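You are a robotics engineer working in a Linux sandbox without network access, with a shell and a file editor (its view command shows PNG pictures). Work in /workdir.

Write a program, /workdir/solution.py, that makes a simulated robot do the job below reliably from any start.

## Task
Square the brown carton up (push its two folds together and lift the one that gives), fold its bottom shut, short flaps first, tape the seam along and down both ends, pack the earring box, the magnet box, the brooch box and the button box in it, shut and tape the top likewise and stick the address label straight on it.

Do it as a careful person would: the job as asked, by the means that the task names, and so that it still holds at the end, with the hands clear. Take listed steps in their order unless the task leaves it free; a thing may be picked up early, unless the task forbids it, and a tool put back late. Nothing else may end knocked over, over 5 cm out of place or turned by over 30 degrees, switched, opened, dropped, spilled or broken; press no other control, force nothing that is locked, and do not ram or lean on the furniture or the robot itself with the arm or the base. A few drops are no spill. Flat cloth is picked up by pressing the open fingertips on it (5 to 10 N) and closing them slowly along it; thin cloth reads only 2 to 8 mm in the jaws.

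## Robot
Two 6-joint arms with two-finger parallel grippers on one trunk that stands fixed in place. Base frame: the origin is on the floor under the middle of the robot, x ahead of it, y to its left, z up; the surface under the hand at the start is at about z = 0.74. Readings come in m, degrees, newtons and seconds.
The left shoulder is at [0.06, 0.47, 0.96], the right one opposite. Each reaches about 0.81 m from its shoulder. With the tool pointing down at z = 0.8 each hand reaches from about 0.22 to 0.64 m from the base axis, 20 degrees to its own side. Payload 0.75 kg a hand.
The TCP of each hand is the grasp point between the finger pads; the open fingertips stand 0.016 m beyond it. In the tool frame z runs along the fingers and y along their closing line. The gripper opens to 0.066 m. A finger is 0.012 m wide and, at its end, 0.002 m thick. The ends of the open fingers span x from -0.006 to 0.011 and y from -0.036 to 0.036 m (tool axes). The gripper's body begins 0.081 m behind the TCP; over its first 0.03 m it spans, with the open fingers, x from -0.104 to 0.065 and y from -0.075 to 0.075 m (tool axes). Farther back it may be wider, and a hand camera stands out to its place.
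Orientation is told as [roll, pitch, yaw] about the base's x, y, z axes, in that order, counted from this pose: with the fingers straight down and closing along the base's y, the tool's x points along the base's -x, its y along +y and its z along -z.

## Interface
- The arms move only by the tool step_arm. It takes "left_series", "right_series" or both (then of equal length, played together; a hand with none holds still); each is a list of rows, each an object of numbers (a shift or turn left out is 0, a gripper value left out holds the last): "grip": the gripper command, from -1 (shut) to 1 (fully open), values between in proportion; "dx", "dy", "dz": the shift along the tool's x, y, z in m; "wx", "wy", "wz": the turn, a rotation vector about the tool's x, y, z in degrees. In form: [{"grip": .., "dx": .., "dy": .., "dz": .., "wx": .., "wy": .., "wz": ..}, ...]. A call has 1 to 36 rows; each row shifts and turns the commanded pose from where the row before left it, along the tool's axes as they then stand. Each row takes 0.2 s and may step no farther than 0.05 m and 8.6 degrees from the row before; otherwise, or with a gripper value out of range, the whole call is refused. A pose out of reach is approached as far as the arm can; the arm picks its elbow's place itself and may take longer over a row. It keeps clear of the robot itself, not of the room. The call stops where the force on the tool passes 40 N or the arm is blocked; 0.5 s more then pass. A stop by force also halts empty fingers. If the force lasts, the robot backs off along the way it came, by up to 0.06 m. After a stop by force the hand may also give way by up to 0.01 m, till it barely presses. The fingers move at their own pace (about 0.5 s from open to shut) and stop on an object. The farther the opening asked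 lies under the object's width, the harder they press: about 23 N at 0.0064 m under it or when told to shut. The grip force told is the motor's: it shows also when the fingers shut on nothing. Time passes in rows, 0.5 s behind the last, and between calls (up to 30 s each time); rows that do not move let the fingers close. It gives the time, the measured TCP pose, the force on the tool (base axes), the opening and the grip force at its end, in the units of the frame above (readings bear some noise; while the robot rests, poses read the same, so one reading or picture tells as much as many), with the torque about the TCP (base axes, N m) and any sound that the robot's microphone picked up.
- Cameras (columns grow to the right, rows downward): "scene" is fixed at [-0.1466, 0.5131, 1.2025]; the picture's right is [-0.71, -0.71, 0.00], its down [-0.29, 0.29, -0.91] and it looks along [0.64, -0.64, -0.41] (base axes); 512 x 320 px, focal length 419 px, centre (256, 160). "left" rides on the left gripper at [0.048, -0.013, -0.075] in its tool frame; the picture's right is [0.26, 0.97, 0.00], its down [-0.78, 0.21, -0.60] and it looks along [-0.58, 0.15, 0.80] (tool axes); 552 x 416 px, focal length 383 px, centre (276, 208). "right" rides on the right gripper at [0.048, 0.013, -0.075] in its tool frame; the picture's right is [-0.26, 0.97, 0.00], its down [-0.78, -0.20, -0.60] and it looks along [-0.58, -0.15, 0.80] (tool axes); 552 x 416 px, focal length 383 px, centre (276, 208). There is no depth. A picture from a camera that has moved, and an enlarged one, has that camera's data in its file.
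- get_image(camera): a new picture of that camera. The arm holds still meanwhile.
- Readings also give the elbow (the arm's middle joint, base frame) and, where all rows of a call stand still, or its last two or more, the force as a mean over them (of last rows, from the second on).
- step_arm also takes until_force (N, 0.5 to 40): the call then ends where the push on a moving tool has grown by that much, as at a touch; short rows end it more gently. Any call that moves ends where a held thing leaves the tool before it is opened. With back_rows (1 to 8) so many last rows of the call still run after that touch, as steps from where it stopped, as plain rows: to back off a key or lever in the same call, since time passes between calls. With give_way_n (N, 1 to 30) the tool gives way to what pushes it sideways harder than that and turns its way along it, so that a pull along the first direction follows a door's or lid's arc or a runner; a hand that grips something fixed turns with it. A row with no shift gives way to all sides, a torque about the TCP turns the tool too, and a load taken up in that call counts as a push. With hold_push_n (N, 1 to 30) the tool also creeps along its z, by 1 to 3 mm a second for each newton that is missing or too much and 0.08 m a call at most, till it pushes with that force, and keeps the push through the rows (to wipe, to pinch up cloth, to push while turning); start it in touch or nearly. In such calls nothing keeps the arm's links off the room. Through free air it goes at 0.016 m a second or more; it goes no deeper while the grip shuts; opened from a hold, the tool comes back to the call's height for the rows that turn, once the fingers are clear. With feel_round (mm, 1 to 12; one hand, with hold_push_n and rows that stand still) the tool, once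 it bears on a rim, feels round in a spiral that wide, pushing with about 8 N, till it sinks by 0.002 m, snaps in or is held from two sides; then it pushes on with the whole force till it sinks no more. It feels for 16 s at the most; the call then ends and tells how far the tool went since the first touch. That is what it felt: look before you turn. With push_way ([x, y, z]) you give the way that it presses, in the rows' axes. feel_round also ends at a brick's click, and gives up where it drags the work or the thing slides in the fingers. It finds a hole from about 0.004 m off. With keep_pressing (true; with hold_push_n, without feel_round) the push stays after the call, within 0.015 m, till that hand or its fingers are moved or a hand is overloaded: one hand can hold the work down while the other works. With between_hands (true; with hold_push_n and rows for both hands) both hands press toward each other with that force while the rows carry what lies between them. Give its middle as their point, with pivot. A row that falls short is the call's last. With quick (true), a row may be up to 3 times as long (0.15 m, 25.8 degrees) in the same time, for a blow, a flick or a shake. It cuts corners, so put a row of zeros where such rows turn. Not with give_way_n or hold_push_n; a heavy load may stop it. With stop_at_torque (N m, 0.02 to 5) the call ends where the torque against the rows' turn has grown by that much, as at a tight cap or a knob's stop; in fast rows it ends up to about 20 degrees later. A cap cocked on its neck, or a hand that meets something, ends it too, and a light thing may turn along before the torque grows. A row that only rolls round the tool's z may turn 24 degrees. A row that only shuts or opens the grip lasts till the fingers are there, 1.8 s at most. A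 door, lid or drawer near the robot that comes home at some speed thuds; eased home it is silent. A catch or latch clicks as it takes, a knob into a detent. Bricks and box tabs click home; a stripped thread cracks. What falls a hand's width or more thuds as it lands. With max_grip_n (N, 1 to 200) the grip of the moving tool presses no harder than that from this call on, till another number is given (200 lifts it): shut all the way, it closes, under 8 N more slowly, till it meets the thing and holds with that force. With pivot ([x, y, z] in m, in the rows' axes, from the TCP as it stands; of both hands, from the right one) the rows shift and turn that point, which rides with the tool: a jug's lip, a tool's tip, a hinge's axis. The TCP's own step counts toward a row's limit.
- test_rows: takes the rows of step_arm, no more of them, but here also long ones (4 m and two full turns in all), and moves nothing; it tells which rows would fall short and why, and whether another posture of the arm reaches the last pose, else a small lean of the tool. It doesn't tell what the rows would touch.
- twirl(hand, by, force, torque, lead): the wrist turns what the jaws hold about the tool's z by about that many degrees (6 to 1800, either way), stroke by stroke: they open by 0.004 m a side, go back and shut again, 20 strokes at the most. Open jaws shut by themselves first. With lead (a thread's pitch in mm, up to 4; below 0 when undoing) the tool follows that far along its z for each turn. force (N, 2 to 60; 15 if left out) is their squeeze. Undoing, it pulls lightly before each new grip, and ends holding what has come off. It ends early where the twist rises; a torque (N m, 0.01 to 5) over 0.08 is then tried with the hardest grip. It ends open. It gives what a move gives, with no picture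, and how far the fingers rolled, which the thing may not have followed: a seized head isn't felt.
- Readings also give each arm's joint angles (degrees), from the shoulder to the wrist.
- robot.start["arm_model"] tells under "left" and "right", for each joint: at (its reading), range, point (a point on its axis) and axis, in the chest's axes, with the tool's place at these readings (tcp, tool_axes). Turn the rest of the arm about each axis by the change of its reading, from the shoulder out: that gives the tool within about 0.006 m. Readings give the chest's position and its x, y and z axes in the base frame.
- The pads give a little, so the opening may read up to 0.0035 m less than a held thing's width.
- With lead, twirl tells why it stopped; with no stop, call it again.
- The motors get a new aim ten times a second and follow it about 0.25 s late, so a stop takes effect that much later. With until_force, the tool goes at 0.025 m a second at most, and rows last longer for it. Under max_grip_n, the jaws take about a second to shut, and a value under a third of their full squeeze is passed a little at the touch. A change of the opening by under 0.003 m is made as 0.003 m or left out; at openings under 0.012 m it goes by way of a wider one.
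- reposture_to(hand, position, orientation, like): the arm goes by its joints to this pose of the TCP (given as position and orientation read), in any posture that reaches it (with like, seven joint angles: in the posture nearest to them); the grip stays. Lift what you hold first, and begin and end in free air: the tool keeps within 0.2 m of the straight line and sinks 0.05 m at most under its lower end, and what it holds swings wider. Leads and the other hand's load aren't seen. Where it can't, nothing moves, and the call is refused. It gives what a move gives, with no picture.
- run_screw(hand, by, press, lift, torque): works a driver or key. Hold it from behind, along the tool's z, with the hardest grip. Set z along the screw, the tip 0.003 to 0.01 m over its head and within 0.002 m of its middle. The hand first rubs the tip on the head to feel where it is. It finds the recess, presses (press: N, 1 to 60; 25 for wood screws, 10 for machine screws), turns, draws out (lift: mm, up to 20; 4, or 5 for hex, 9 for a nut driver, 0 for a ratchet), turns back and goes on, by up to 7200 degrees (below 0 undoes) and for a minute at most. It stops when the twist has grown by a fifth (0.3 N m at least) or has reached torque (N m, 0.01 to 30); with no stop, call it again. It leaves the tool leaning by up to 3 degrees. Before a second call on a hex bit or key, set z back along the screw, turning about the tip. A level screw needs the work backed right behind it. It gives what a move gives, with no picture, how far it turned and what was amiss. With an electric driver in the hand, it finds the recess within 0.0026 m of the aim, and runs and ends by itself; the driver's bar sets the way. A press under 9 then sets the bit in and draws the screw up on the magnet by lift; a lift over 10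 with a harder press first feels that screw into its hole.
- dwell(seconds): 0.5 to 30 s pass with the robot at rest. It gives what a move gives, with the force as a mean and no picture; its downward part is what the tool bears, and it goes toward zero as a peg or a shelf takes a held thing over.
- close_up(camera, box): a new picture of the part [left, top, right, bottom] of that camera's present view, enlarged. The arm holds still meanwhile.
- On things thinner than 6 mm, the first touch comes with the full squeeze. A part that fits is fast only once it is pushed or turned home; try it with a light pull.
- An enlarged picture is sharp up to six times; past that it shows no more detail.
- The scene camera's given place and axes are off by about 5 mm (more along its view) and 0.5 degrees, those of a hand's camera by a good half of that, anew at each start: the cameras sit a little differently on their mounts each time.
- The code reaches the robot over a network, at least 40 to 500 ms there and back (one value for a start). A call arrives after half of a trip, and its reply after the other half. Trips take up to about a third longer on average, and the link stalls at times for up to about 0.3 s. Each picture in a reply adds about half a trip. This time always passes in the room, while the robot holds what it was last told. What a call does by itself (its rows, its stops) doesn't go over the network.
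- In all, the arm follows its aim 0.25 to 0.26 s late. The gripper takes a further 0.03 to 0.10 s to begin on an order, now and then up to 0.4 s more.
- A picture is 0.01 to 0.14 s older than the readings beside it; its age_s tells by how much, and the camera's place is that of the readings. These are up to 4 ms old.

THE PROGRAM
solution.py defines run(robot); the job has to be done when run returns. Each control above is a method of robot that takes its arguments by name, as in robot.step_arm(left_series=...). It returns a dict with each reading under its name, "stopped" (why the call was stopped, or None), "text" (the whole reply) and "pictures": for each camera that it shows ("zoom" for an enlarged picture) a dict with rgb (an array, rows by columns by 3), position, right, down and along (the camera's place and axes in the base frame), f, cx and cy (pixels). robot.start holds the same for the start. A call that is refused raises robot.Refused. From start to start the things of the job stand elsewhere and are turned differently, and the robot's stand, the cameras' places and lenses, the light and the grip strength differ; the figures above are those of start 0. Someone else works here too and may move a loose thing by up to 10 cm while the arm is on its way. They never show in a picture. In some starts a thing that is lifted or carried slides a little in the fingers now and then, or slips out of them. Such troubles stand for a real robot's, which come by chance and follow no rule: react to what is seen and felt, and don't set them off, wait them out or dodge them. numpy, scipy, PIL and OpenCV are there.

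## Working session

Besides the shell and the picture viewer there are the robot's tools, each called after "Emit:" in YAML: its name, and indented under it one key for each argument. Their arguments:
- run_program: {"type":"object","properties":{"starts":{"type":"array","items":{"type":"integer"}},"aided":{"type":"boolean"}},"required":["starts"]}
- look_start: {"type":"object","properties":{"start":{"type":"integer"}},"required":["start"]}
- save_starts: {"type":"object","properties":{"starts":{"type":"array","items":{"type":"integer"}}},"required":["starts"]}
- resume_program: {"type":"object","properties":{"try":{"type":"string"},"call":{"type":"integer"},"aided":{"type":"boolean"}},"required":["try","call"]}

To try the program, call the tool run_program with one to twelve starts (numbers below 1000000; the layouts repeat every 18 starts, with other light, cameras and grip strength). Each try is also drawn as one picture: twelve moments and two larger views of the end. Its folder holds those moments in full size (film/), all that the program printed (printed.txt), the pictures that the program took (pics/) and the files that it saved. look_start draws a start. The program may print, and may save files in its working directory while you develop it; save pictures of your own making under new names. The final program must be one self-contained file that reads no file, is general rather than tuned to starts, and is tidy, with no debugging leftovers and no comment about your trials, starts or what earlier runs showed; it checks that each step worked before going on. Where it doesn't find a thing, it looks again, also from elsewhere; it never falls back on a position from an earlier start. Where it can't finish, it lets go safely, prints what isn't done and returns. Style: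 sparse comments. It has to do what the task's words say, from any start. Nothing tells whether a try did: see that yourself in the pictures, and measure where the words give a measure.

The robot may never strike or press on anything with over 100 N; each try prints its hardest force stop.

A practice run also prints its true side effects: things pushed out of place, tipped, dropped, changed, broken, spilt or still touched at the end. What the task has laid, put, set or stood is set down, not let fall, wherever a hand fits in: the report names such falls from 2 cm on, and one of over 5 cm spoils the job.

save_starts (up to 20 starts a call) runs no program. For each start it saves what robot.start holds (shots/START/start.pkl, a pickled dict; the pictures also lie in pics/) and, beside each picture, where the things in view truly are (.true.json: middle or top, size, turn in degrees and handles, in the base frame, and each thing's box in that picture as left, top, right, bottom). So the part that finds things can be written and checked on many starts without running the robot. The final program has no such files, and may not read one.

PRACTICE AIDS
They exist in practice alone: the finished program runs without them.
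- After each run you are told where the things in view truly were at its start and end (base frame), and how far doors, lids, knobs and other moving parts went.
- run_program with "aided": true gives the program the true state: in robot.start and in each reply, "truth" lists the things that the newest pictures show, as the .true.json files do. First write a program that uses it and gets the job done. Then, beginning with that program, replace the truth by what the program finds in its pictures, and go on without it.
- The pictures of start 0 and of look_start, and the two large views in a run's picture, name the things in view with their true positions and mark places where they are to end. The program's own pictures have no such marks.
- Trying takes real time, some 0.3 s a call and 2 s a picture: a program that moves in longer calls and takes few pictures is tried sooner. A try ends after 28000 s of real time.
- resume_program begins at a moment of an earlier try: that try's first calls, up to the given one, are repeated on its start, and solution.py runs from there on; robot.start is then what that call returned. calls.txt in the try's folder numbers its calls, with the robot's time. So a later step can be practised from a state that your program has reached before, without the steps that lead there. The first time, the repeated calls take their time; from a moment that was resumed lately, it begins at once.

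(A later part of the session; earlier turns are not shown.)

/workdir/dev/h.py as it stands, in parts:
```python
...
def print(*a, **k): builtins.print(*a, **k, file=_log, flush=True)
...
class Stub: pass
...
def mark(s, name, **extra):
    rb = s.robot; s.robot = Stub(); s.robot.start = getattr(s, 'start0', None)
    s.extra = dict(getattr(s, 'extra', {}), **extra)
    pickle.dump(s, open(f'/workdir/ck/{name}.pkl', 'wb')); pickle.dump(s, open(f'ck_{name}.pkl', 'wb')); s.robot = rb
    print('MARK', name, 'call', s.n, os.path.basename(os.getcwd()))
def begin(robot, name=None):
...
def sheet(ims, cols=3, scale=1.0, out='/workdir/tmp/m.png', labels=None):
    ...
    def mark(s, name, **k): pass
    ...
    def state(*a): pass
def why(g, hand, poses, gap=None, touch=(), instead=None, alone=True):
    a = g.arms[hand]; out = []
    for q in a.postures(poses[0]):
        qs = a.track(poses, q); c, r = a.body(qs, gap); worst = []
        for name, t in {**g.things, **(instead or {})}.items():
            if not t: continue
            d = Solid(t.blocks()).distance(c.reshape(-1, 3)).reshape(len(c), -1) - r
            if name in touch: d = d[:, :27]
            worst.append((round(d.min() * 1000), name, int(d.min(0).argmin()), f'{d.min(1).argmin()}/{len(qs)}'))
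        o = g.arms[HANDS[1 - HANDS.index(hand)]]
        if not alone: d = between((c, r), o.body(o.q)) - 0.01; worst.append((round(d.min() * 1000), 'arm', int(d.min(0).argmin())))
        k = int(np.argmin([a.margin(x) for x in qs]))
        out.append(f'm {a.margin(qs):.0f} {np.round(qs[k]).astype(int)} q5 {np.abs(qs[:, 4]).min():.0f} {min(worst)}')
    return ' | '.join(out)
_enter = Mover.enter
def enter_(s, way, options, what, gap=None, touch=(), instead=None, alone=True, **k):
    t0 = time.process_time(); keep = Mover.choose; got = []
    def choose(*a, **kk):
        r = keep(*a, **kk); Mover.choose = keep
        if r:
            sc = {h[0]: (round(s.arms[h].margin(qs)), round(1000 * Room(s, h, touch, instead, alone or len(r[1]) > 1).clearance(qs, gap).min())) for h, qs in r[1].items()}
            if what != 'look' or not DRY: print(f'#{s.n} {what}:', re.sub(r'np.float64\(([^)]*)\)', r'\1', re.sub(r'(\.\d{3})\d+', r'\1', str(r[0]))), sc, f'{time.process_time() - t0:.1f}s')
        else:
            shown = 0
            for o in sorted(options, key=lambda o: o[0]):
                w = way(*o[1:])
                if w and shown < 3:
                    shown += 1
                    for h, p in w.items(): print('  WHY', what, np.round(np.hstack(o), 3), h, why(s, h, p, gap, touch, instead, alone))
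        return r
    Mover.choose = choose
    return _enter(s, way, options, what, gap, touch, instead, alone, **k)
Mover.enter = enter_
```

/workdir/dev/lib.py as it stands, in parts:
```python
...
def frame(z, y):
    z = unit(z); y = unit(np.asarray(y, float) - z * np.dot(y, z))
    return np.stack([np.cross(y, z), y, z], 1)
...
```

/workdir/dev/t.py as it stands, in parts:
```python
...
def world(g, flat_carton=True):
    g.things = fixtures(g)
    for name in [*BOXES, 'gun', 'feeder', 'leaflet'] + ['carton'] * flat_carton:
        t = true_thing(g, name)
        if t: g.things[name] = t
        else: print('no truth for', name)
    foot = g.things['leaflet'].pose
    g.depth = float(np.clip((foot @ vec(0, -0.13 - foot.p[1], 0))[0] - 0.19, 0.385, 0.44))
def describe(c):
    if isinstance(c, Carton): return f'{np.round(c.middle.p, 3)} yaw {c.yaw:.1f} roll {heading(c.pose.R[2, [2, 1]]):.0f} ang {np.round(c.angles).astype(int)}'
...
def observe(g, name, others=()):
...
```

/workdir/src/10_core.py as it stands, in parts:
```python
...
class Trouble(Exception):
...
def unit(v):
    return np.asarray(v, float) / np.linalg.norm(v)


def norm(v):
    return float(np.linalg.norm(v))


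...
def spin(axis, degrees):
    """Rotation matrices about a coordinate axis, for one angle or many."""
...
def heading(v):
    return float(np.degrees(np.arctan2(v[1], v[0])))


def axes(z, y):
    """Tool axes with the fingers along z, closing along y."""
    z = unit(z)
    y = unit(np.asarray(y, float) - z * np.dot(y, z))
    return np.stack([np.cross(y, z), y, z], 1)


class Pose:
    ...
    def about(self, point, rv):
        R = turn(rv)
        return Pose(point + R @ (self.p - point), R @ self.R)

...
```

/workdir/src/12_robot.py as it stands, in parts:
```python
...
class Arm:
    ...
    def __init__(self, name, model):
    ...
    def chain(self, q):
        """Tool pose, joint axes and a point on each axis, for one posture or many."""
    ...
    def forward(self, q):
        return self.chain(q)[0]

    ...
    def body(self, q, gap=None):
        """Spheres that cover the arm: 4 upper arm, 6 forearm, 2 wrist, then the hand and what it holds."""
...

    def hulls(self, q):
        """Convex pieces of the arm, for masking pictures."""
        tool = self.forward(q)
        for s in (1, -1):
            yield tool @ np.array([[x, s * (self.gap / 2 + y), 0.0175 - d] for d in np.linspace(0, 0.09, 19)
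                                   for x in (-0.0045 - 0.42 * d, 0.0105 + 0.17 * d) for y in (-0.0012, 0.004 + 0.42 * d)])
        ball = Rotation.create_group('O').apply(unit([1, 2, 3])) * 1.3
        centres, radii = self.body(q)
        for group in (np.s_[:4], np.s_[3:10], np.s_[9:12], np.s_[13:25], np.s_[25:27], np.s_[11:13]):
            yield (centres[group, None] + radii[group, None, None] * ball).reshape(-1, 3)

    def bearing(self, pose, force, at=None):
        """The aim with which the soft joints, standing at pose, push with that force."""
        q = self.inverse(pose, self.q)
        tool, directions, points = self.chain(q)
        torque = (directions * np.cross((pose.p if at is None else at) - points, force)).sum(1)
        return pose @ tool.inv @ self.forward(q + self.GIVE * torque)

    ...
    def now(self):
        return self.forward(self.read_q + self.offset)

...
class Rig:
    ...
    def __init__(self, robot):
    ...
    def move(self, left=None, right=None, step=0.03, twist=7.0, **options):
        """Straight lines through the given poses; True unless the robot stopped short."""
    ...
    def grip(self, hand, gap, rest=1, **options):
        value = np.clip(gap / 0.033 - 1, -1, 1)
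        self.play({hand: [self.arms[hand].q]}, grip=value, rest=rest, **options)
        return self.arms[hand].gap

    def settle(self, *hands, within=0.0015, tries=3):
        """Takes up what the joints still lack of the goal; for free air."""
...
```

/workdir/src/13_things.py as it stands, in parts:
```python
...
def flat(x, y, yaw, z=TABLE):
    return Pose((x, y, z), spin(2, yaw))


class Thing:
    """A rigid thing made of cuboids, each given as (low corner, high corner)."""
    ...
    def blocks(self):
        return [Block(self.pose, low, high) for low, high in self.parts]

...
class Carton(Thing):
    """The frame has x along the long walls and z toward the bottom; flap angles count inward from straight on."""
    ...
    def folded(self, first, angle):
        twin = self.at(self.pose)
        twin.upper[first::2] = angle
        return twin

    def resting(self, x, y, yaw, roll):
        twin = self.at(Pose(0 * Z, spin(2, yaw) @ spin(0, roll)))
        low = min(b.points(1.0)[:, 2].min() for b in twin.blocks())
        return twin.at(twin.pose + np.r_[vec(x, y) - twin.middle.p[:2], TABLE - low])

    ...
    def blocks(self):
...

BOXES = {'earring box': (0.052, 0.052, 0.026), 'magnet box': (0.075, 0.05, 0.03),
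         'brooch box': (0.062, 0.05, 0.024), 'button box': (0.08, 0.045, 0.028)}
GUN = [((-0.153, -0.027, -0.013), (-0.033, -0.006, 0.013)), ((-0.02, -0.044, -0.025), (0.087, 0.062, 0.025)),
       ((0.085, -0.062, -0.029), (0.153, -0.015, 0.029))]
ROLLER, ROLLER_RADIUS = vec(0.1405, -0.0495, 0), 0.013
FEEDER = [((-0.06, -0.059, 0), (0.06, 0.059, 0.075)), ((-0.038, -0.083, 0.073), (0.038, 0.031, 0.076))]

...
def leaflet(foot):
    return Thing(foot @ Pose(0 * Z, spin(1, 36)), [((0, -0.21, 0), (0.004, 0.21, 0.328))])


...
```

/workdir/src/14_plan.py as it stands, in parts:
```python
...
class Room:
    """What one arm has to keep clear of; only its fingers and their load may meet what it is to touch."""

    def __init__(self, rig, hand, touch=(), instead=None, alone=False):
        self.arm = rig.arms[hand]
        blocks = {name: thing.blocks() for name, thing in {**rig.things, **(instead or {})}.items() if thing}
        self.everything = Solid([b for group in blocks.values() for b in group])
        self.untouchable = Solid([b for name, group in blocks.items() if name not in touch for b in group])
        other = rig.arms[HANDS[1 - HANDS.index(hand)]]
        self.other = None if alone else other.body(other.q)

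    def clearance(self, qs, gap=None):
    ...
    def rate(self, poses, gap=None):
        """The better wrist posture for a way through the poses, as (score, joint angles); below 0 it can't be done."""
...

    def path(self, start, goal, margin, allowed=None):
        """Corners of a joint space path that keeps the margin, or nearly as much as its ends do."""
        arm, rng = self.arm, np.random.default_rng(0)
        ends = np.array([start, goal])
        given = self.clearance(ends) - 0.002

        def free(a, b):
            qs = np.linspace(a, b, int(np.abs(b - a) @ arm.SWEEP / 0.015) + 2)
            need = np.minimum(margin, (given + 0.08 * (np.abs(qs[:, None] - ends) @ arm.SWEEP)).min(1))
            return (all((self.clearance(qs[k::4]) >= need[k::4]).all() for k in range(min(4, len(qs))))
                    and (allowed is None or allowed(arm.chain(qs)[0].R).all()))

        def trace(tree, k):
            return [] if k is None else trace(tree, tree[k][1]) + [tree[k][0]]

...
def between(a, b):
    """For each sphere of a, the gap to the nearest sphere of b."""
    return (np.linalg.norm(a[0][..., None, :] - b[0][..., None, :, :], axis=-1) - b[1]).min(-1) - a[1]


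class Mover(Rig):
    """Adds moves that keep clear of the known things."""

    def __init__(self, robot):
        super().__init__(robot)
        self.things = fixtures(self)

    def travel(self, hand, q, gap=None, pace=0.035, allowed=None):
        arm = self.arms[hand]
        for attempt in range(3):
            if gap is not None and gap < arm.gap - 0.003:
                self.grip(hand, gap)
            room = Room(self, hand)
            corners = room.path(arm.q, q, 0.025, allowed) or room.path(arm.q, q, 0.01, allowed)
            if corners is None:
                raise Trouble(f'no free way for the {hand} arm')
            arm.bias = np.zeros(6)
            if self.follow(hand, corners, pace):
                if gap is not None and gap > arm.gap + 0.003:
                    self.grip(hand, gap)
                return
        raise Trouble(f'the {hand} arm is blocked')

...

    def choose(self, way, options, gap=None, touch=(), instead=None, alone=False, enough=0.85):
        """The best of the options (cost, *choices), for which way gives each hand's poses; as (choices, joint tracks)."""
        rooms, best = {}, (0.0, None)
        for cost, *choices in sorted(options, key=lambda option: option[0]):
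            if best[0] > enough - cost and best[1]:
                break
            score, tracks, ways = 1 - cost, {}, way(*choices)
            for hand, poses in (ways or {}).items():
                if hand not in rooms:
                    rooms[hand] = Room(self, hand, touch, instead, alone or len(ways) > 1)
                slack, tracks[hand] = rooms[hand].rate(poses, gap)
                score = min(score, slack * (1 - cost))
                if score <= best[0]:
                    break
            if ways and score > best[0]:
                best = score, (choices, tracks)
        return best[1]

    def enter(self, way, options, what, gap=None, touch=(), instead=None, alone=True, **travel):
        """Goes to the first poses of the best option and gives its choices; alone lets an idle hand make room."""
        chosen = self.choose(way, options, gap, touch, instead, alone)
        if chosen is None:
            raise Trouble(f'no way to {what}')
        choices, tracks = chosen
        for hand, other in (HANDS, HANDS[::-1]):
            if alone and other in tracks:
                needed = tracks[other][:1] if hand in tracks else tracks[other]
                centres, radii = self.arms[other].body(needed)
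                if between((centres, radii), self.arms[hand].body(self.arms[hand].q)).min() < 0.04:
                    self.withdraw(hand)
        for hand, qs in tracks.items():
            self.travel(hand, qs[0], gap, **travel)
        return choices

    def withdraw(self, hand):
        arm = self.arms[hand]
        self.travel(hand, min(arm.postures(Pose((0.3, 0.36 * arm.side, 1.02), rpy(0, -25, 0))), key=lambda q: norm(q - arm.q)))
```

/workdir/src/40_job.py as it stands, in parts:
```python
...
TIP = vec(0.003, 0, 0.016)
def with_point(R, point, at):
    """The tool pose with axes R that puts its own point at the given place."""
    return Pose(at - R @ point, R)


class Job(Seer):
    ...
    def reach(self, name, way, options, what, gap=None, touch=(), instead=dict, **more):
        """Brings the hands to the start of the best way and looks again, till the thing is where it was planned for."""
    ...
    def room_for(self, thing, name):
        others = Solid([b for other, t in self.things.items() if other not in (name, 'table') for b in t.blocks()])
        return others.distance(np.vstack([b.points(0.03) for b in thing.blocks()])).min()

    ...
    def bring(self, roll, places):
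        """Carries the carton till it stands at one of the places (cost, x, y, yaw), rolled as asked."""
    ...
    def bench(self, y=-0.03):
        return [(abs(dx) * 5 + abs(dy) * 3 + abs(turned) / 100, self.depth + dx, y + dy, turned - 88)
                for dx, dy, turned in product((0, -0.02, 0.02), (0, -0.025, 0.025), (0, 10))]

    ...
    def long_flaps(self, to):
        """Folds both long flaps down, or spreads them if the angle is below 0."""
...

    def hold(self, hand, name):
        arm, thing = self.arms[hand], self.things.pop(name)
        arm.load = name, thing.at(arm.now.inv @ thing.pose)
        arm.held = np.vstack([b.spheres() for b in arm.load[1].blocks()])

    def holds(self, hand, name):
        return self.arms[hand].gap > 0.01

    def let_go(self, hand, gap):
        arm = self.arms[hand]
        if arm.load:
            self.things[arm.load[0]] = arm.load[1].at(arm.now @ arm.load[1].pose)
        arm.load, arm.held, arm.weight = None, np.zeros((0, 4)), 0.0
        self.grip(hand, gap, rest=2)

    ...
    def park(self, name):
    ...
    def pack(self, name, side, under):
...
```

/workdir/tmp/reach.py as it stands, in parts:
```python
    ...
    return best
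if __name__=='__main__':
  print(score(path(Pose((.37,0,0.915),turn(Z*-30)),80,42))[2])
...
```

```bash
cd /workdir; python3 - <<'E'
import re
p='dev/t.py'; s=open(p).read()
s=s.replace("""        else: print('no truth for', name)
""","""        elif name == 'leaflet': g.things[name] = leaflet(flat(0.627 + 0.05 * (g.truth['address label']['centre'][0] > 0.61), -0.2, 0))
        else: print('no truth for', name)
""")
open(p,'w').write(s)

p='src/14_plan.py'; s=open(p).read()
s=s.replace("def __init__(self, rig, hand, touch=(), instead=None, alone=False):","def __init__(self, rig, hand, touch=(), instead=None, beside=None):")
s=s.replace("""        self.other = None if alone else other.body(other.q)
""","""        beside = [other.q] if beside is None else beside
        self.other = [np.concatenate(part) for part in zip(*(other.body(q) for q in beside))]
""")
s=s.replace("""    def choose(self, way, options, gap=None, touch=(), instead=None, alone=False, enough=0.85):
        \"\"\"The best of the options (cost, *choices), for which way gives each hand's poses; as (choices, joint tracks).\"\"\"
""","""    def choose(self, way, options, gap=None, touch=(), instead=None, beside=(), enough=0.85):
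        \"\"\"The best of the options (cost, *choices), for which way gives each hand's poses; as (choices, joint tracks).\"\"\"
""")
s=s.replace("rooms[hand] = Room(self, hand, touch, instead, alone or len(ways) > 1)","rooms[hand] = Room(self, hand, touch, instead, beside)")
s=s.replace("slack, tracks[hand] = rooms[hand].rate(poses, gap)","slack, tracks[hand] = rooms[hand].rate(poses, each(gap, hand))")
s=s.replace("""    def enter(self, way, options, what, gap=None, touch=(), instead=None, alone=True, **travel):
        \"\"\"Goes to the first poses of the best option and gives its choices; alone lets an idle hand make room.\"\"\"
        chosen = self.choose(way, options, gap, touch, instead, alone)""","""    def enter(self, way, options, what, gap=None, touch=(), instead=None, beside=()):
        \"\"\"Goes to the first poses of the best option and gives its choices; the other arm makes room unless it works beside.\"\"\"
        chosen = self.choose(way, options, gap, touch, instead, beside)""")
s=s.replace("if alone and other in tracks:","if other in tracks and not len(beside):")
s=s.replace("self.travel(hand, qs[0], gap, **travel)","self.travel(hand, qs[0], each(gap, hand))")
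s=s.replace("""    def travel(self, hand, q, gap=None, pace=0.035, allowed=None):
        arm = self.arms[hand]
""","""    def travel(self, hand, q, gap=None):
        arm = self.arms[hand]
        pace = 0.024 if arm.load else 0.035
""")
s=s.replace("room.path(arm.q, q, 0.025, allowed) or room.path(arm.q, q, 0.01, allowed)","room.path(arm.q, q, 0.025) or room.path(arm.q, q, 0.01)")
s=s.replace("def path(self, start, goal, margin, allowed=None):","def path(self, start, goal, margin):")
s=s.replace("""        given = self.clearance(ends) - 0.002
""","""        given = self.clearance(ends) - 0.002
        least = arm.uprightness(ends).min() - 0.2
""")
s=s.replace("and (allowed is None or allowed(arm.chain(qs)[0].R).all()))","and arm.uprightness(qs).min() > least)")
s=s.replace("""class Mover(Rig):""","""def each(value, hand):
    return value.get(hand) if isinstance(value, dict) else value


class Mover(Rig):""")
open(p,'w').write(s)

p='src/12_robot.py'; s=open(p).read()
s=s.replace("""    def hulls(self, q):""","""    def uprightness(self, qs):
        \"\"\"How far the top of the held thing points up, from -1 to 1.\"\"\"
        return self.forward(qs).R[:, 2] @ self.load[1].pose.R[:, 2] if self.load else np.ones(len(qs))

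    def hulls(self, q):""")
open(p,'w').write(s)

p='dev/h.py'; s=open(p).read()
s=s.replace("def why(g, hand, poses, gap=None, touch=(), instead=None, alone=True):","def why(g, hand, poses, gap=None, touch=(), instead=None, beside=()):")
s=s.replace("c, r = a.body(qs, gap); worst = []","c, r = a.body(qs, each(gap, hand)); worst = []")
s=s.replace("""        if not alone: d = between((c, r), o.body(o.q)) - 0.01; worst.append((round(d.min() * 1000), 'arm', int(d.min(0).argmin())))""",
"""        for k, oq in enumerate(beside): d = between((c, r), o.body(oq)) - 0.01; worst.append((round(d.min() * 1000), 'arm', int(d.min(0).argmin()), k))""")
s=s.replace("def enter_(s, way, options, what, gap=None, touch=(), instead=None, alone=True, **k):","def enter_(s, way, options, what, gap=None, touch=(), instead=None, beside=()):")
s=s.replace("Room(s, h, touch, instead, alone or len(r[1]) > 1).clearance(qs, gap)","Room(s, h, touch, instead, beside).clearance(qs, each(gap, h))")
s=s.replace("why(s, h, p, gap, touch, instead, alone))","why(s, h, p, gap, touch, instead, beside))")
s=s.replace("return _enter(s, way, options, what, gap, touch, instead, alone, **k)","return _enter(s, way, options, what, gap, touch, instead, beside)")
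open(p,'w').write(s)
E
cat > src/45_tape.py <<'E'

    # ------------------------------------------------------------ tape

    def press(self, hand, pose, force, at):
        """Pushes at a point with that force, wherever the surface proves to be; gives its distance beyond the point."""
        arm, way, beyond = self.arms[hand], unit(force), 0.0
        for attempt in range(3):
            self.move(**{hand: arm.bearing(pose + beyond * way, force, at)}, step=0.008, rest=1)
            found = (arm.now @ pose.inv @ at - at) @ way
            if abs(found - beyond) < 0.002:
                break
            beyond = np.clip(found, -0.012, 0.018)
        return beyond

    def lift_off(self, hand, height=0.04):
        self.move(**{hand: self.arms[hand].now + height * Z}, step=0.015, rest=1)

    def take_gun(self):
        arm = self.right

        def way(askew):
            pose = self.things['gun'].pose @ Pose((-0.05, -0.017, -0.005), spin(2, askew) @ spin(1, -42) @ spin(2, 180) @ DOWN)
            return {'right': [pose + 0.07 * Z, pose]}

        for attempt in range(4):
            above, on = way(*self.reach('gun', way, [(abs(a) / 40, a) for a in range(-12, 13, 3)], 'pick the tape gun up', 0.055, ['table']))['right']
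            self.move(right=on, step=0.01, rest=1)
            if abs(self.grip('right', 0, rest=4, max_grip_n=200) - 0.022) < 0.005:
                self.hold('right', 'gun', GUN_GRIP.inv)
                arm.weight, arm.centre_of_mass = 4.5, GUN_GRIP.inv @ vec(0.03, 0, 0)
                self.move(right=on + 0.1 * Z, step=0.008, rest=2)
                if self.holds('right', 'gun'):
                    return
            self.let_go('right', 0.055)
            self.lift_off('right', 0.07)
            self.observe('gun')
        raise Trouble('the tape gun cannot be picked up')

    def return_gun(self):
        def way(dx, dy, askew):
            place = flat(*self.gun_home.p[:2] + (dx, dy), heading(self.gun_home.R[:, 0]) + askew, self.gun_home.p[2])
            hanging = place @ self.right.load[1].pose.inv
            if self.room_for(Thing(place, GUN), 'gun') > 0.005:
                return {'right': [hanging + 0.08 * Z, hanging + 0.02 * Z, hanging.about(hanging.p, place.R[:, 1] * 9)]}

        options = [(abs(a) / 60 + np.hypot(dx, dy) * 15, dx, dy, a)
                   for dx, dy, a in product((0, -0.02, 0.02), (0, -0.02, 0.02), range(-15, 16, 5))]
        poses = way(*self.enter(way, options, 'put the tape gun back', touch=['table']))['right']
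        self.settle('right')
        self.move(right=poses[1:], step=0.006, rest=2)
        self.let_go('right', 0.055)
        self.things['gun'].pose = flat(*self.things['gun'].pose.p[:2], self.things['gun'].yaw, self.gun_home.p[2])
        self.lift_off('right', 0.08)
        self.observe('gun')

    def roller_at(self, u, z, pitch, v=0.0):
        """The right tool, when the gun stands pitched over the seam with its roller at that place of the lid's frame."""
        gun = with_point(spin(1, pitch) @ spin(0, 90), ROLLER, vec(u, v - 0.006, z))
        return self.carton.lid @ gun @ self.right.load[1].pose.inv

    def roll(self, stops, force):
        """Rolls through the stops (u, z, pitch) and tells whether tape came off the roll."""
        lid, poses = self.carton.lid, [self.roller_at(*stop) for stop in stops]
        points, force = [lid @ vec(u, 0, z) for u, z, _ in stops], lid.R @ force
        beyond = self.press('right', poses[0], force, points[0]) * unit(force)
        self.move(right=[self.right.bearing(pose + beyond, force, at) for pose, at in zip(poses[1:], points[1:])], step=0.008, twist=4)
        return 'rip' in self.reading['text']

    def steady(self, grips, beside, force):
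        """The left fingers bear down on the carton."""
        def way(u, v, azimuth, lean, twist):
            R = spin(2, azimuth) @ spin(1, -lean) @ DOWN @ spin(2, twist)
            pose = self.carton.lid @ with_point(R, TIP + X * 0.006 * spin(2, twist)[0, 0], vec(u, v, 0))
            return {'left': [pose + Z * (0.035 if v else 0.08), pose]}

        choices = self.enter(way, grips, 'hold the carton', 0.0 if grips[0][2] else 0.066, ['carton'],
                             {'carton': self.carton.folded(0, 90)}, beside)
        self.settle('left')
        self.press('left', way(*choices)['left'][1], -force * Z, self.carton.lid @ vec(*choices[:2], 0))
        self.things['carton'] = self.carton.folded(0, 90)

    def tape_stops(self):
        end, r = Carton.END + ROLLER_RADIUS, ROLLER_RADIUS
        return ([(end + 0.02, -0.062, 85)], [(end, z, 85) for z in (-0.062, -0.04, -0.02, -0.003)],
                [(end, 0.024, 85), (end - 0.017, 0.022, 83)], [(u, r, 81) for u in (0.102, 0.08, 0.055, 0.03)],
                [(u, r, np.interp(u, (-0.1, 0.03), (42, 81))) for u in (0.03, 0, -0.03, -0.06, -0.09)],
                [(-0.09, r, 45), (r - end, r, 40)], [(-end - 0.006, 0.012, 38), (-end - 0.004, -0.008, 38)],
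                [(-end, z, 38) for z in (-0.012, -0.03, -0.045, -0.06, -0.076)],
                [(-end - 0.012 - 0.005 * k, max(-0.076 + 0.004 * k, -0.07), min(40 + 5 * k, 70), -0.012 * k) for k in range(11)])

    def tape(self):
        start, up, over, first, second, last, round_, down, away = self.tape_stops()
        poses = lambda *parts: [self.roller_at(*stop) for part in parts for stop in part]
        track = lambda *parts: self.right.track([self.right.goal] + poses(*parts), self.right.q)[::2]
        way = lambda: {'right': poses(start, up, over, first, second, last, round_, down, away)}
        self.reach('carton', way, [(0,)], 'tape the seam', None, ['table'], lambda: {'carton': self.carton.folded(0, 90)})
        self.steady([(abs(u + 0.06) * 10 + abs(lean - 42) / 50, u, 0, 0, lean, 0) for u in (-0.06, -0.07) for lean in (42, 35, 50)],
                    track(up, over, first), 18)
        self.roll(up, -6 * X)
        self.move(right=poses(over), step=0.008)
        self.roll(first, -8 * Z)
        self.lift_off('left')
        self.withdraw('left')
        self.roll(second, -8 * Z)
        self.steady([(abs(u - 0.02) * 5 + (v - 0.04) * 5 + abs(twist) / 500, u, v, azimuth, lean, twist) for u, v, azimuth, lean, twist
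                     in product((0.02, 0.05), (0.04, 0.055), (-45, -60, -75), (50, 60), (0, 180, -90, 90))], track(last, round_, down, away), 13)
        self.roll(last, -6 * Z)
        self.move(right=poses(round_), step=0.005)
        self.roll(down, 5 * X)
        for pose in poses(away):
            self.move(right=pose, step=0.008, twist=4)
            if 'snap' in self.reading['text']:
                break
        self.lift_off('left')
        self.lift_off('right')
        self.observe('carton')
E
python3 - <<'E'
p='/workdir/src/13_things.py'; s=open(p).read()
s=s.replace("FEEDER = [","GUN_GRIP = Pose((-0.0525, -0.019, -0.0065), spin(1, -53) @ spin(2, 180) @ DOWN)\nFEEDER = [")
open(p,'w').write(s)
p='/workdir/src/40_job.py'; s=open(p).read()
s=s.replace("""    def hold(self, hand, name):
        arm, thing = self.arms[hand], self.things.pop(name)
        arm.load = name, thing.at(arm.now.inv @ thing.pose)""","""    def hold(self, hand, name, pose=None):
        arm, thing = self.arms[hand], self.things.pop(name)
        arm.load = name, thing.at(pose or arm.now.inv @ thing.pose)""")
open(p,'w').write(s)
E
cat > src/42_square.py <<'E'

    # ------------------------------------------------------------ squaring up

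    def feel_table(self, hand, pose):
        """How far above the pose the fingers stand when they touch the table."""
        return -self.press(hand, pose, -4 * Z, pose.p)

    def scoop_way(self, carton, u, lean, level=(0, 0)):
        """The left fingers pin the rim of the undermost flap while a right finger lifts the fold that gives."""
        ground = flat(*carton.pose.p[:2], carton.yaw)
        R = spin(0, 27) @ spin(1, -lean) @ DOWN
        pin = [ground @ with_point(R, vec(0.003 + 0.008 * np.sign(lean), -0.002, 0.016), vec(u, v, z + level[0]))
               for v, z in ((-0.136, 0.035), (-0.136, 0), (-0.135, 0.0065), (-0.117, 0.0065), (-0.116, -0.002))]

        def finger(u, z, tilt=42):
            return ground @ with_point(spin(2, 90) @ spin(0, tilt) @ spin(2, 0) @ DOWN, TIP - 0.034 * Y, vec(u, -0.02, z + level[1]))

        arc = [finger(0.106 + 0.142 * np.cos(np.radians(a)), 0.003 + 0.142 * np.sin(np.radians(a)), 42 + 0.3 * a) for a in range(0, 46, 5)]
        return {'left': pin, 'right': [finger(0.275, 0.035), finger(0.275, 0.0008), finger(0.272, 0.003)] + arc + arc[-2:2:-1] + [finger(0.285, 0.04)]}

    def push_way(self, carton, azimuth, lean, level=(0, 0)):
        """The left fingers back one fold; the right ones push the other toward it and on past square."""
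        ground = flat(*carton.pose.p[:2], carton.yaw)
        R = spin(2, azimuth) @ spin(1, -lean) @ DOWN
        back = [ground @ with_point(R, TIP + 0.006 * X, vec(u, -0.025, z + level[0])) for u, z in ((-0.125, 0.04), (-0.12, 0.005), (-0.113, -0.001))]

        def fold(angle):
            return vec(0.107 + 0.152 * np.cos(np.radians(angle)), -0.025, 0.006 + level[1] + 0.15 * np.sin(np.radians(angle)))

        def finger(side, at):
            return ground @ with_point(spin(2, 90) @ spin(0, 28) @ DOWN, TIP + side * 0.0225 * Y, at)

        outer = lambda a, ahead=0.006: finger(-1, fold(a) - ahead * unit(fold(a) - fold(0) + 0.364 * X) - (0.006, 0, 0.015))
        inner = lambda a, deep: finger(1, fold(a) + (max(a - 95, 0) * 0.0005 - 0.046, 0, -deep))
        first = max(carton.shear, 12)
        return {'left': back, 'right': [outer(first, -0.03) + 0.03 * Z, outer(first, -0.02)] + [outer(a) for a in np.linspace(first, 80, 14)]
                + [inner(a, 0.006) for a in np.linspace(83, 135, 12)] + [inner(a, 0.004) for a in np.linspace(135, 80, 8)] + [inner(80, -0.045)]}

    SCOOPS = [(abs(u + 0.01) * 5 + lean / 200, u, lean) for u in (-0.01, -0.04, 0.02) for lean in (0, 20, 35, 45)]
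    PUSHES = [(abs(azimuth) / 100 + (lean - 50) / 60, azimuth, lean) for azimuth in (0, 15, -15, 30) for lean in (50, 58)]

    def squarable(self, carton):
        sheared = [carton.sheared(angle) for angle in (2, 135)]
        return (min(self.room_for(s, 'carton') for s in sheared) > 0.008
                and all(self.choose(lambda *choices: way(carton, *choices), options, gap, ['carton', 'table'], {'carton': carton}, enough=0.2)
                        for way, options, gap in ((self.scoop_way, self.SCOOPS, {'left': 0, 'right': 0.066}),
                                                  (self.push_way, self.PUSHES, {'left': 0, 'right': 0.045}))))

    def drag(self, place):
        """Slides the flat carton under the fingertips; one hand alone cannot turn it."""
        def way(hands, share, azimuth, lean):
            carton = self.carton
            start = np.r_[carton.pose.p[:2], carton.yaw]
            stops = [flat(*s) for s in np.linspace(start, start + (place - start) * (1, 1, len(hands) - 1) * share, 7)]
            if min(self.room_for(carton.at(s @ stops[0].inv @ carton.pose), 'carton') for s in stops[2::2]) < 0.004:
                return None
            top = 0.007 + 0.15 * np.sin(np.radians(carton.shear))
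            tips = {'left': with_point(spin(2, azimuth) @ spin(1, -lean) @ DOWN, TIP + 0.006 * X, vec(-0.06, 0, 0.007 + (top - 0.007) * 0.3)),
                    'right': with_point(spin(2, 90) @ DOWN, TIP, vec(0.19, 0, top))}
            return {h: [stops[0] @ tips[h] + 0.04 * Z] + [s @ tips[h] for s in stops] for h in hands}

        options = [(abs(azimuth) / 200 + lean / 300, HANDS, 1, azimuth, lean) for azimuth in (0, 25) for lean in (20, 35, 50)]
        options += [(0.8 - 0.2 * share, ('right',), share, 0, 0) for share in (1, 0.7, 0.4)]
        ways = way(*self.reach('carton', way, options, 'slide the flat carton', 0.066, ['table']))
        for hand, poses in ways.items():
            beyond = self.press(hand, poses[1], -6 * Z, poses[1].p)
            ways[hand] = [self.arms[hand].bearing(pose - beyond * Z, -6 * Z) for pose in poses[1:]]
        self.move(**ways, step=0.01, twist=3, rest=2)
        moved = ways['right'][-1] @ ways['right'][0].inv
        self.things['carton'] = self.carton.at(flat(*moved.p[:2], heading(moved.R[:, 0]), 0) @ self.carton.pose)
        self.move(**{h: self.arms[h].now + 0.04 * Z for h in ways}, step=0.015, rest=1)
        self.observe('carton')

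    def lay_out(self):
        for attempt in range(5):
            carton = self.carton
            if self.squarable(carton):
                return
            start = np.r_[carton.pose.p[:2], carton.yaw]
            places = sorted(product(np.arange(0.41, 0.48, 0.015), np.arange(-0.19, 0, 0.025), range(-105, -70, 8)),
                            key=lambda place: norm((place - start) * (1, 1, 0.002)))
            at = lambda x, y, yaw: carton.at(flat(x, y, yaw) @ flat(*start).inv @ carton.pose)
            place = next((p for p in places if all(self.squarable(at(p[0] + dx, p[1] + dy, p[2]))
                                                   for dx, dy in ((0.006, 0.01), (-0.006, -0.01)))), None)
            if place is None:
                break
            self.drag(vec(*place))
        raise Trouble('there is no room to square the carton up')

    def square(self):
        level = [0.0, 0.0]
        for attempt in range(8):
            if abs(self.carton.shear - 90) < 6:
                return
            if self.carton.shear < 10:
                self.lay_out()
                way = lambda *choices: self.scoop_way(self.carton, *choices, level)
                choices = self.reach('carton', way, self.SCOOPS, 'lift a fold', {'left': 0, 'right': 0.066}, ['table'])
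                for k, hand in enumerate(HANDS):
                    level[k] += self.feel_table(hand, way(*choices)[hand][1])
                pin, scoop = way(*choices).values()
                self.move(left=pin[2] + 0.006 * Z, right=scoop[2] + 0.006 * Z)
                self.move(left=pin[2], right=scoop[2], rest=1)
                self.settle(*HANDS, within=0.001)
                self.move(left=pin[3], step=0.005, rest=1)
                self.press('left', pin[3] - 0.003 * Z, -9 * Z, pin[3] @ TIP)
                self.move(right=scoop[3], step=0.005, rest=1)
                self.move(right=scoop[4:], step=0.012, rest=1)
                self.move(left=[pin[2] + 0.008 * Z, pin[0]], rest=1)
                self.things['carton'] = self.carton.sheared(15)
            else:
                way = lambda *choices: self.push_way(self.carton, *choices, level)
                back, push = way(*self.reach('carton', way, self.PUSHES, 'push the folds together', {'left': 0, 'right': 0.045}, ['table'])).values()
                self.move(left=back[1:], right=[push[1]] * 2, step=0.01, rest=1)
                self.move(right=push[2:17], step=0.015, rest=1)
                self.things['carton'] = self.carton.sheared(135)
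                self.move(left=[back[1] + 0.01 * Z, back[0] - 0.12 * self.carton.pose.R[:, 0] - 0.03 * Z + 0.05 * Z])
                self.move(right=push[17:28], step=0.015, rest=2)
                self.move(right=push[28:], step=0.015, rest=1)
                self.things['carton'] = self.carton.sheared(89)
            self.observe('carton')
        raise Trouble('the carton does not square up')
E
python3 - <<'E'
p='/workdir/src/13_things.py'; s=open(p).read()
s=s.replace("""    def resting(self""","""    def sheared(self, angle):
        twin = self.at(self.pose)
        twin.angles[0] = angle
        return twin

    def resting(self""")
open(p,'w').write(s)
E
cat > tmp/a.py <<'E'
import sys; sys.path.insert(0,'/workdir/dev')
from t import *
u,v=X,Y
t=np.radians(27); print(axes(v*np.sin(t)-Z*np.cos(t),v)-spin(0,27)@DOWN)
t=np.radians(42); print(axes(-u*np.sin(t)-Z*np.cos(t),-u)-spin(2,90)@spin(0,42)@DOWN)
E
python3 tmp/a.py
```

```text
[[ 0.  0.  0.]
 [ 0. -0.  0.]
 [ 0.  0.  0.]]
[[ 0.  0.  0.]
 [ 0. -0. -0.]
 [ 0.  0.  0.]]
```

```bash
cd /workdir; cat > src/48_label.py <<'E'

    # ------------------------------------------------------------ label

    def take_label(self):
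        def way(tilt, twist):
            feeder = self.things['feeder'].pose
            on = feeder @ with_point(spin(2, 90) @ spin(1, tilt - 90) @ DOWN @ spin(2, twist), TIP, vec(0, -0.066, 0.075))
            return {'left': [on - 0.04 * feeder.R[:, 1] + 0.004 * Z, on]}

        options = [(abs(tilt - 22) / 50, tilt, twist) for tilt in (22, 28, 35) for twist in (90, -90)]
        before, on = way(*self.reach('feeder', way, options, 'take the label', 0.022))['left']
        self.move(left=on, step=0.008, rest=1)
        self.grip('left', 0, rest=4, max_grip_n=200)
E
cat > src/49_work.py <<'E'

    # ------------------------------------------------------------ the whole

    def clear_boxes(self):
        for name in sorted(BOXES, key=lambda name: -self.things[name].pose.p[1]):
            if self.things[name].pose.p[1] < 0.235:
                self.park(name)

    def seal(self):
        self.bring(self.carton.roll, [(abs(dx) * 5 + abs(dy) * 3 + abs(yaw + 43) / 100, self.depth + 0.02 + dx, dy - 0.1, yaw)
                                      for dx, dy, yaw in product((0, -0.02, 0.02), (0, 0.02, -0.02), (-43, -35, -51))])
        self.take_gun()
        self.tape()
        self.return_gun()

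    def fill(self):
        self.long_flaps(-85)
        self.bring(-180, self.bench(0.03))
        heights = {1: 0.0, -1: 0.0}
        for name, side in zip(BOXES, (1, -1, 1, -1)):
            self.pack(name, side, heights[side])
            heights[side] += BOXES[name][2]

    def steps(self):
        return [('clear', self.clear_boxes), ('square', self.square), ('stand', lambda: self.bring(0, self.bench())),
                ('shut', self.shut), ('seal', self.seal), ('turn', lambda: self.bring(-180, self.bench())),
                ('fill', self.fill), ('shut2', self.shut), ('seal2', self.seal), ('label', self.take_label)]
E
python3 - <<'E'
p='/workdir/dev/t.py'; s=open(p).read()
s=s.replace("""    foot = g.things['leaflet'].pose
""","""    foot = g.things['leaflet'].pose
    if not hasattr(g, 'gun_home'): g.gun_home = g.things['gun'].pose
""")
s+='''
def steps(g, first, last=None, tag=None):
    S = g.steps(); names = [n for n, _ in S]
    for name, f in S[names.index(first):names.index(last or names[-1]) + 1]:
        print('==', name, g.n); f()
        if tag is not None: mark(g, f'{name}_{tag}')
'''
open(p,'w').write(s)
E
cat > dev/all <<'E'
#!/usr/bin/env python3
# all [-v] layouts... : dry run of the whole job
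import sys, os; os.environ['DRY']='1'; os.environ['OMP_NUM_THREADS']='1'; os.environ['OPENBLAS_NUM_THREADS']='1'; sys.path.insert(0,'/workdir/dev')
from t import *
import io, contextlib, traceback
from multiprocessing import Pool
a=sys.argv[1:]; last_='label'
if a and a[0].isalpha() or a and a[0][0].isalpha(): last_=a.pop(0)
def one(n):
    out=io.StringIO(); t0=time.time()
    with contextlib.redirect_stdout(out):
        g=begin(None,f'cal_{n}'); world(g)
        try: steps(g,'clear',last_); end='ok'
        except Trouble as e: end=str(e)
        except Exception: end=traceback.format_exc()[-600:]
    s=out.getvalue(); open(f'/workdir/tmp/dry_{n}.txt','w').write(s)
    L=s.split('\n'); step=[l for l in L if l.startswith('==')][-1]
    return f'{n}: {step} {end} ({time.time()-t0:.0f}s)'+''.join('\n     '+l[:210] for l in [l for l in L if 'WHY' in l][-int(os.environ.get('W',2)):] if end!='ok')
with Pool(2) as p:
    for r in p.imap(one,[int(x) for x in a] or range(18)): builtins.print(r,flush=True)
E
chmod +x dev/all; timeout 550 dev/all square
```

```text
0: == clear 36 no way to put the brooch box aside (1s)
1: == square 55 no way to push the folds together (1s)
       WHY push the folds together [ 0.15 15.   50.  ] left m 22 [-33  45 107  76 -36 -37] q5 36 (-2, 'table', 12, '3/4') | m 22 [ -33   45  107 -104   36  143] q5 36 (-2, 'table', 12, '3/4')
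       WHY push the folds together [ 0.15 15.   50.  ] right m 30 [47 37 83 25 40 37] q5 30 (24, 'robot', 0, '29/40') | m -48 [  47   36   83 -155  -41  217] q5 30 (24, 'robot', 0, '29/40')
2: == square 67 there is no room to square the carton up (3s)
3: == clear 36 no way to put the earring box aside (11s)
4: == clear 36 no way to pick the brooch box up (23s)
       WHY pick the brooch box up [  0. 180.  22.] left m -12 [-46  80  12 -10  69  28] q5 69 (9, 'feeder', 24, '3/4') | m -12 [ -46   80   12  170  -69 -152] q5 69 (9, 'feeder', 24, '3/4')
       WHY pick the brooch box up [ 0.08  0.   10.  ] left m -12 [ -50   79   12    4   99 -157] q5 99 (11, 'feeder', 34, '3/4') | m -12 [ -50   79   12 -176  -99   23] q5 99 (11, 'feeder', 34, '3/4')
5: == clear 36 no way to put the brooch box aside (1s)
6: == square 66 no way to push the folds together (29s)
       WHY push the folds together [ 0.15 15.   50.  ] left m 12 [-45  56  80 -88  28 114] q5 28 (-4, 'table', 12, '3/4') | m 12 [-45  56  80  92 -28 -66] q5 28 (-4, 'table', 12, '3/4')
       WHY push the folds together [ 0.15 15.   50.  ] right m 42 [ 33  25 103  35  38  15] q5 38 (29, 'gun', 34, '2/40') | m -23 [  33   25  103 -145  -38  195] q5 38 (29, 'gun', 34, '2/40')
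7: == clear 36 no way to put the earring box aside (3s)
8: == square 71 no way to push the folds together (15s)
       WHY push the folds together [ 0.15 15.   50.  ] left m 4 [-47  63  62 -70  30  94] q5 30 (-4, 'table', 12, '3/4') | m 4 [-47  63  62 110 -30 -86] q5 30 (-4, 'table', 12, '3/4')
       WHY push the folds together [ 0.15 15.   50.  ] right m 44 [ 28  22 108  37  38  10] q5 38 (43, 'gun', 13, '3/40') | m -20 [  26   20  109 -144  -40  190] q5 38 (43, 'gun', 13, '3/40')
9: == square 73 there is no room to square the carton up (3s)
10: == clear 36 no way to pick the brooch box up (10s)
       WHY pick the brooch box up [  0. 180.  22.] left m -13 [-38  80  12 -20  79  63] q5 79 (5, 'feeder', 24, '3/4') | m -13 [ -38   80   12  160  -79 -117] q5 79 (5, 'feeder', 24, '3/4')
       WHY pick the brooch box up [ 0.08  0.   10.  ] left m -12 [ -45   79   12    8   96 -126] q5 96 (19, 'robot', 0, '0/4') | m -12 [ -45   79   12 -172  -96   54] q5 96 (19, 'robot', 0, '0/4')
11: == clear 36 no way to put the earring box aside (1s)
12: == clear 36 no way to put the brooch box aside (13s)
13: == clear 36 no way to put the brooch box aside (1s)
14: == square 69 there is no room to square the carton up (4s)
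15: == square 58 no way to push the folds together (32s)
       WHY push the folds together [ 0.15 15.   50.  ] left m 15 [-35  52  89 -90  34 125] q5 34 (-4, 'table', 12, '3/4') | m 15 [-35  52  89  90 -34 -55] q5 34 (-4, 'table', 12, '3/4')
       WHY push the folds together [ 0.15 15.   50.  ] right m 30 [39 37 82 28 43 29] q5 36 (26, 'robot', 0, '29/40') | m -41 [  39   37   82 -152  -44  209] q5 36 (26, 'robot', 0, '29/40')
16: == clear 36 no way to put the earring box aside (1s)
17: == square 77 no way to push the folds together (5s)
       WHY push the folds together [ 0.15 15.   50.  ] left m 13 [-49  54  82  80 -20 -61] q5 20 (-4, 'table', 12, '3/4') | m 13 [ -49   54   82 -100   20  119] q5 20 (-4, 'table', 12, '3/4')
       WHY push the folds together [ 0.15 15.   50.  ] right m 42 [ 31  25 104  37  42   5] q5 42 (18, 'gun', 34, '2/40') | m -18 [  31   25  104 -143  -42  185] q5 42 (18, 'gun', 34, '2/40')
```

```bash
cd /workdir/tmp; cat > ../dev/top.py <<'E'
from t import *
def plan_view(g, label='', k=420, arms=False):
    im=np.full((int(0.6*k),int(1.2*k),3),255,np.uint8)
    P=lambda p: np.round(np.c_[(0.52-np.array(p)[:,1])*k,(0.76-np.array(p)[:,0])*k]).astype(np.int32)
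    for y in np.arange(-0.6,0.61,0.1): cv2.polylines(im,[P([[0.1,y],[0.8,y]])],False,(150,150,255) if abs(y)<0.01 else (225,225,225))
    for x in np.arange(0.2,0.71,0.1): cv2.polylines(im,[P([[x,-0.7],[x,0.6]])],False,(225,225,225))
    for name,t in g.things.items():
        if name in ('table','robot') or not t: continue
        col={'carton':(160,90,0),'gun':(255,0,0),'leaflet':(0,130,0),'feeder':(0,0,0),'beyond':(120,120,120),'earring box':(255,120,170),'magnet box':(0,160,160),'brooch box':(210,190,0),'button box':(130,0,200)}.get(name,(0,0,255))
        for b in t.blocks(): cv2.polylines(im,[cv2.convexHull(P(b.points(1.0) if b.half.min()>0.2 else b.pose@(np.array(list(product((-1,1),repeat=3)))*b.half)))],True,col)
    cv2.putText(im,label,(2,12),0,0.45,(0,0,0)); cv2.rectangle(im,(0,0),(im.shape[1]-1,im.shape[0]-1),(0,0,0))
    return im
if __name__=='__main__':
    ims=[]
    for n in range(18):
        g=begin(None,f'cal_{n}'); world(g); ims.append(plan_view(g,str(n)))
    sheet(ims,3,1.0)
E
python3 ../dev/top.py
```

```text
(no output)
```

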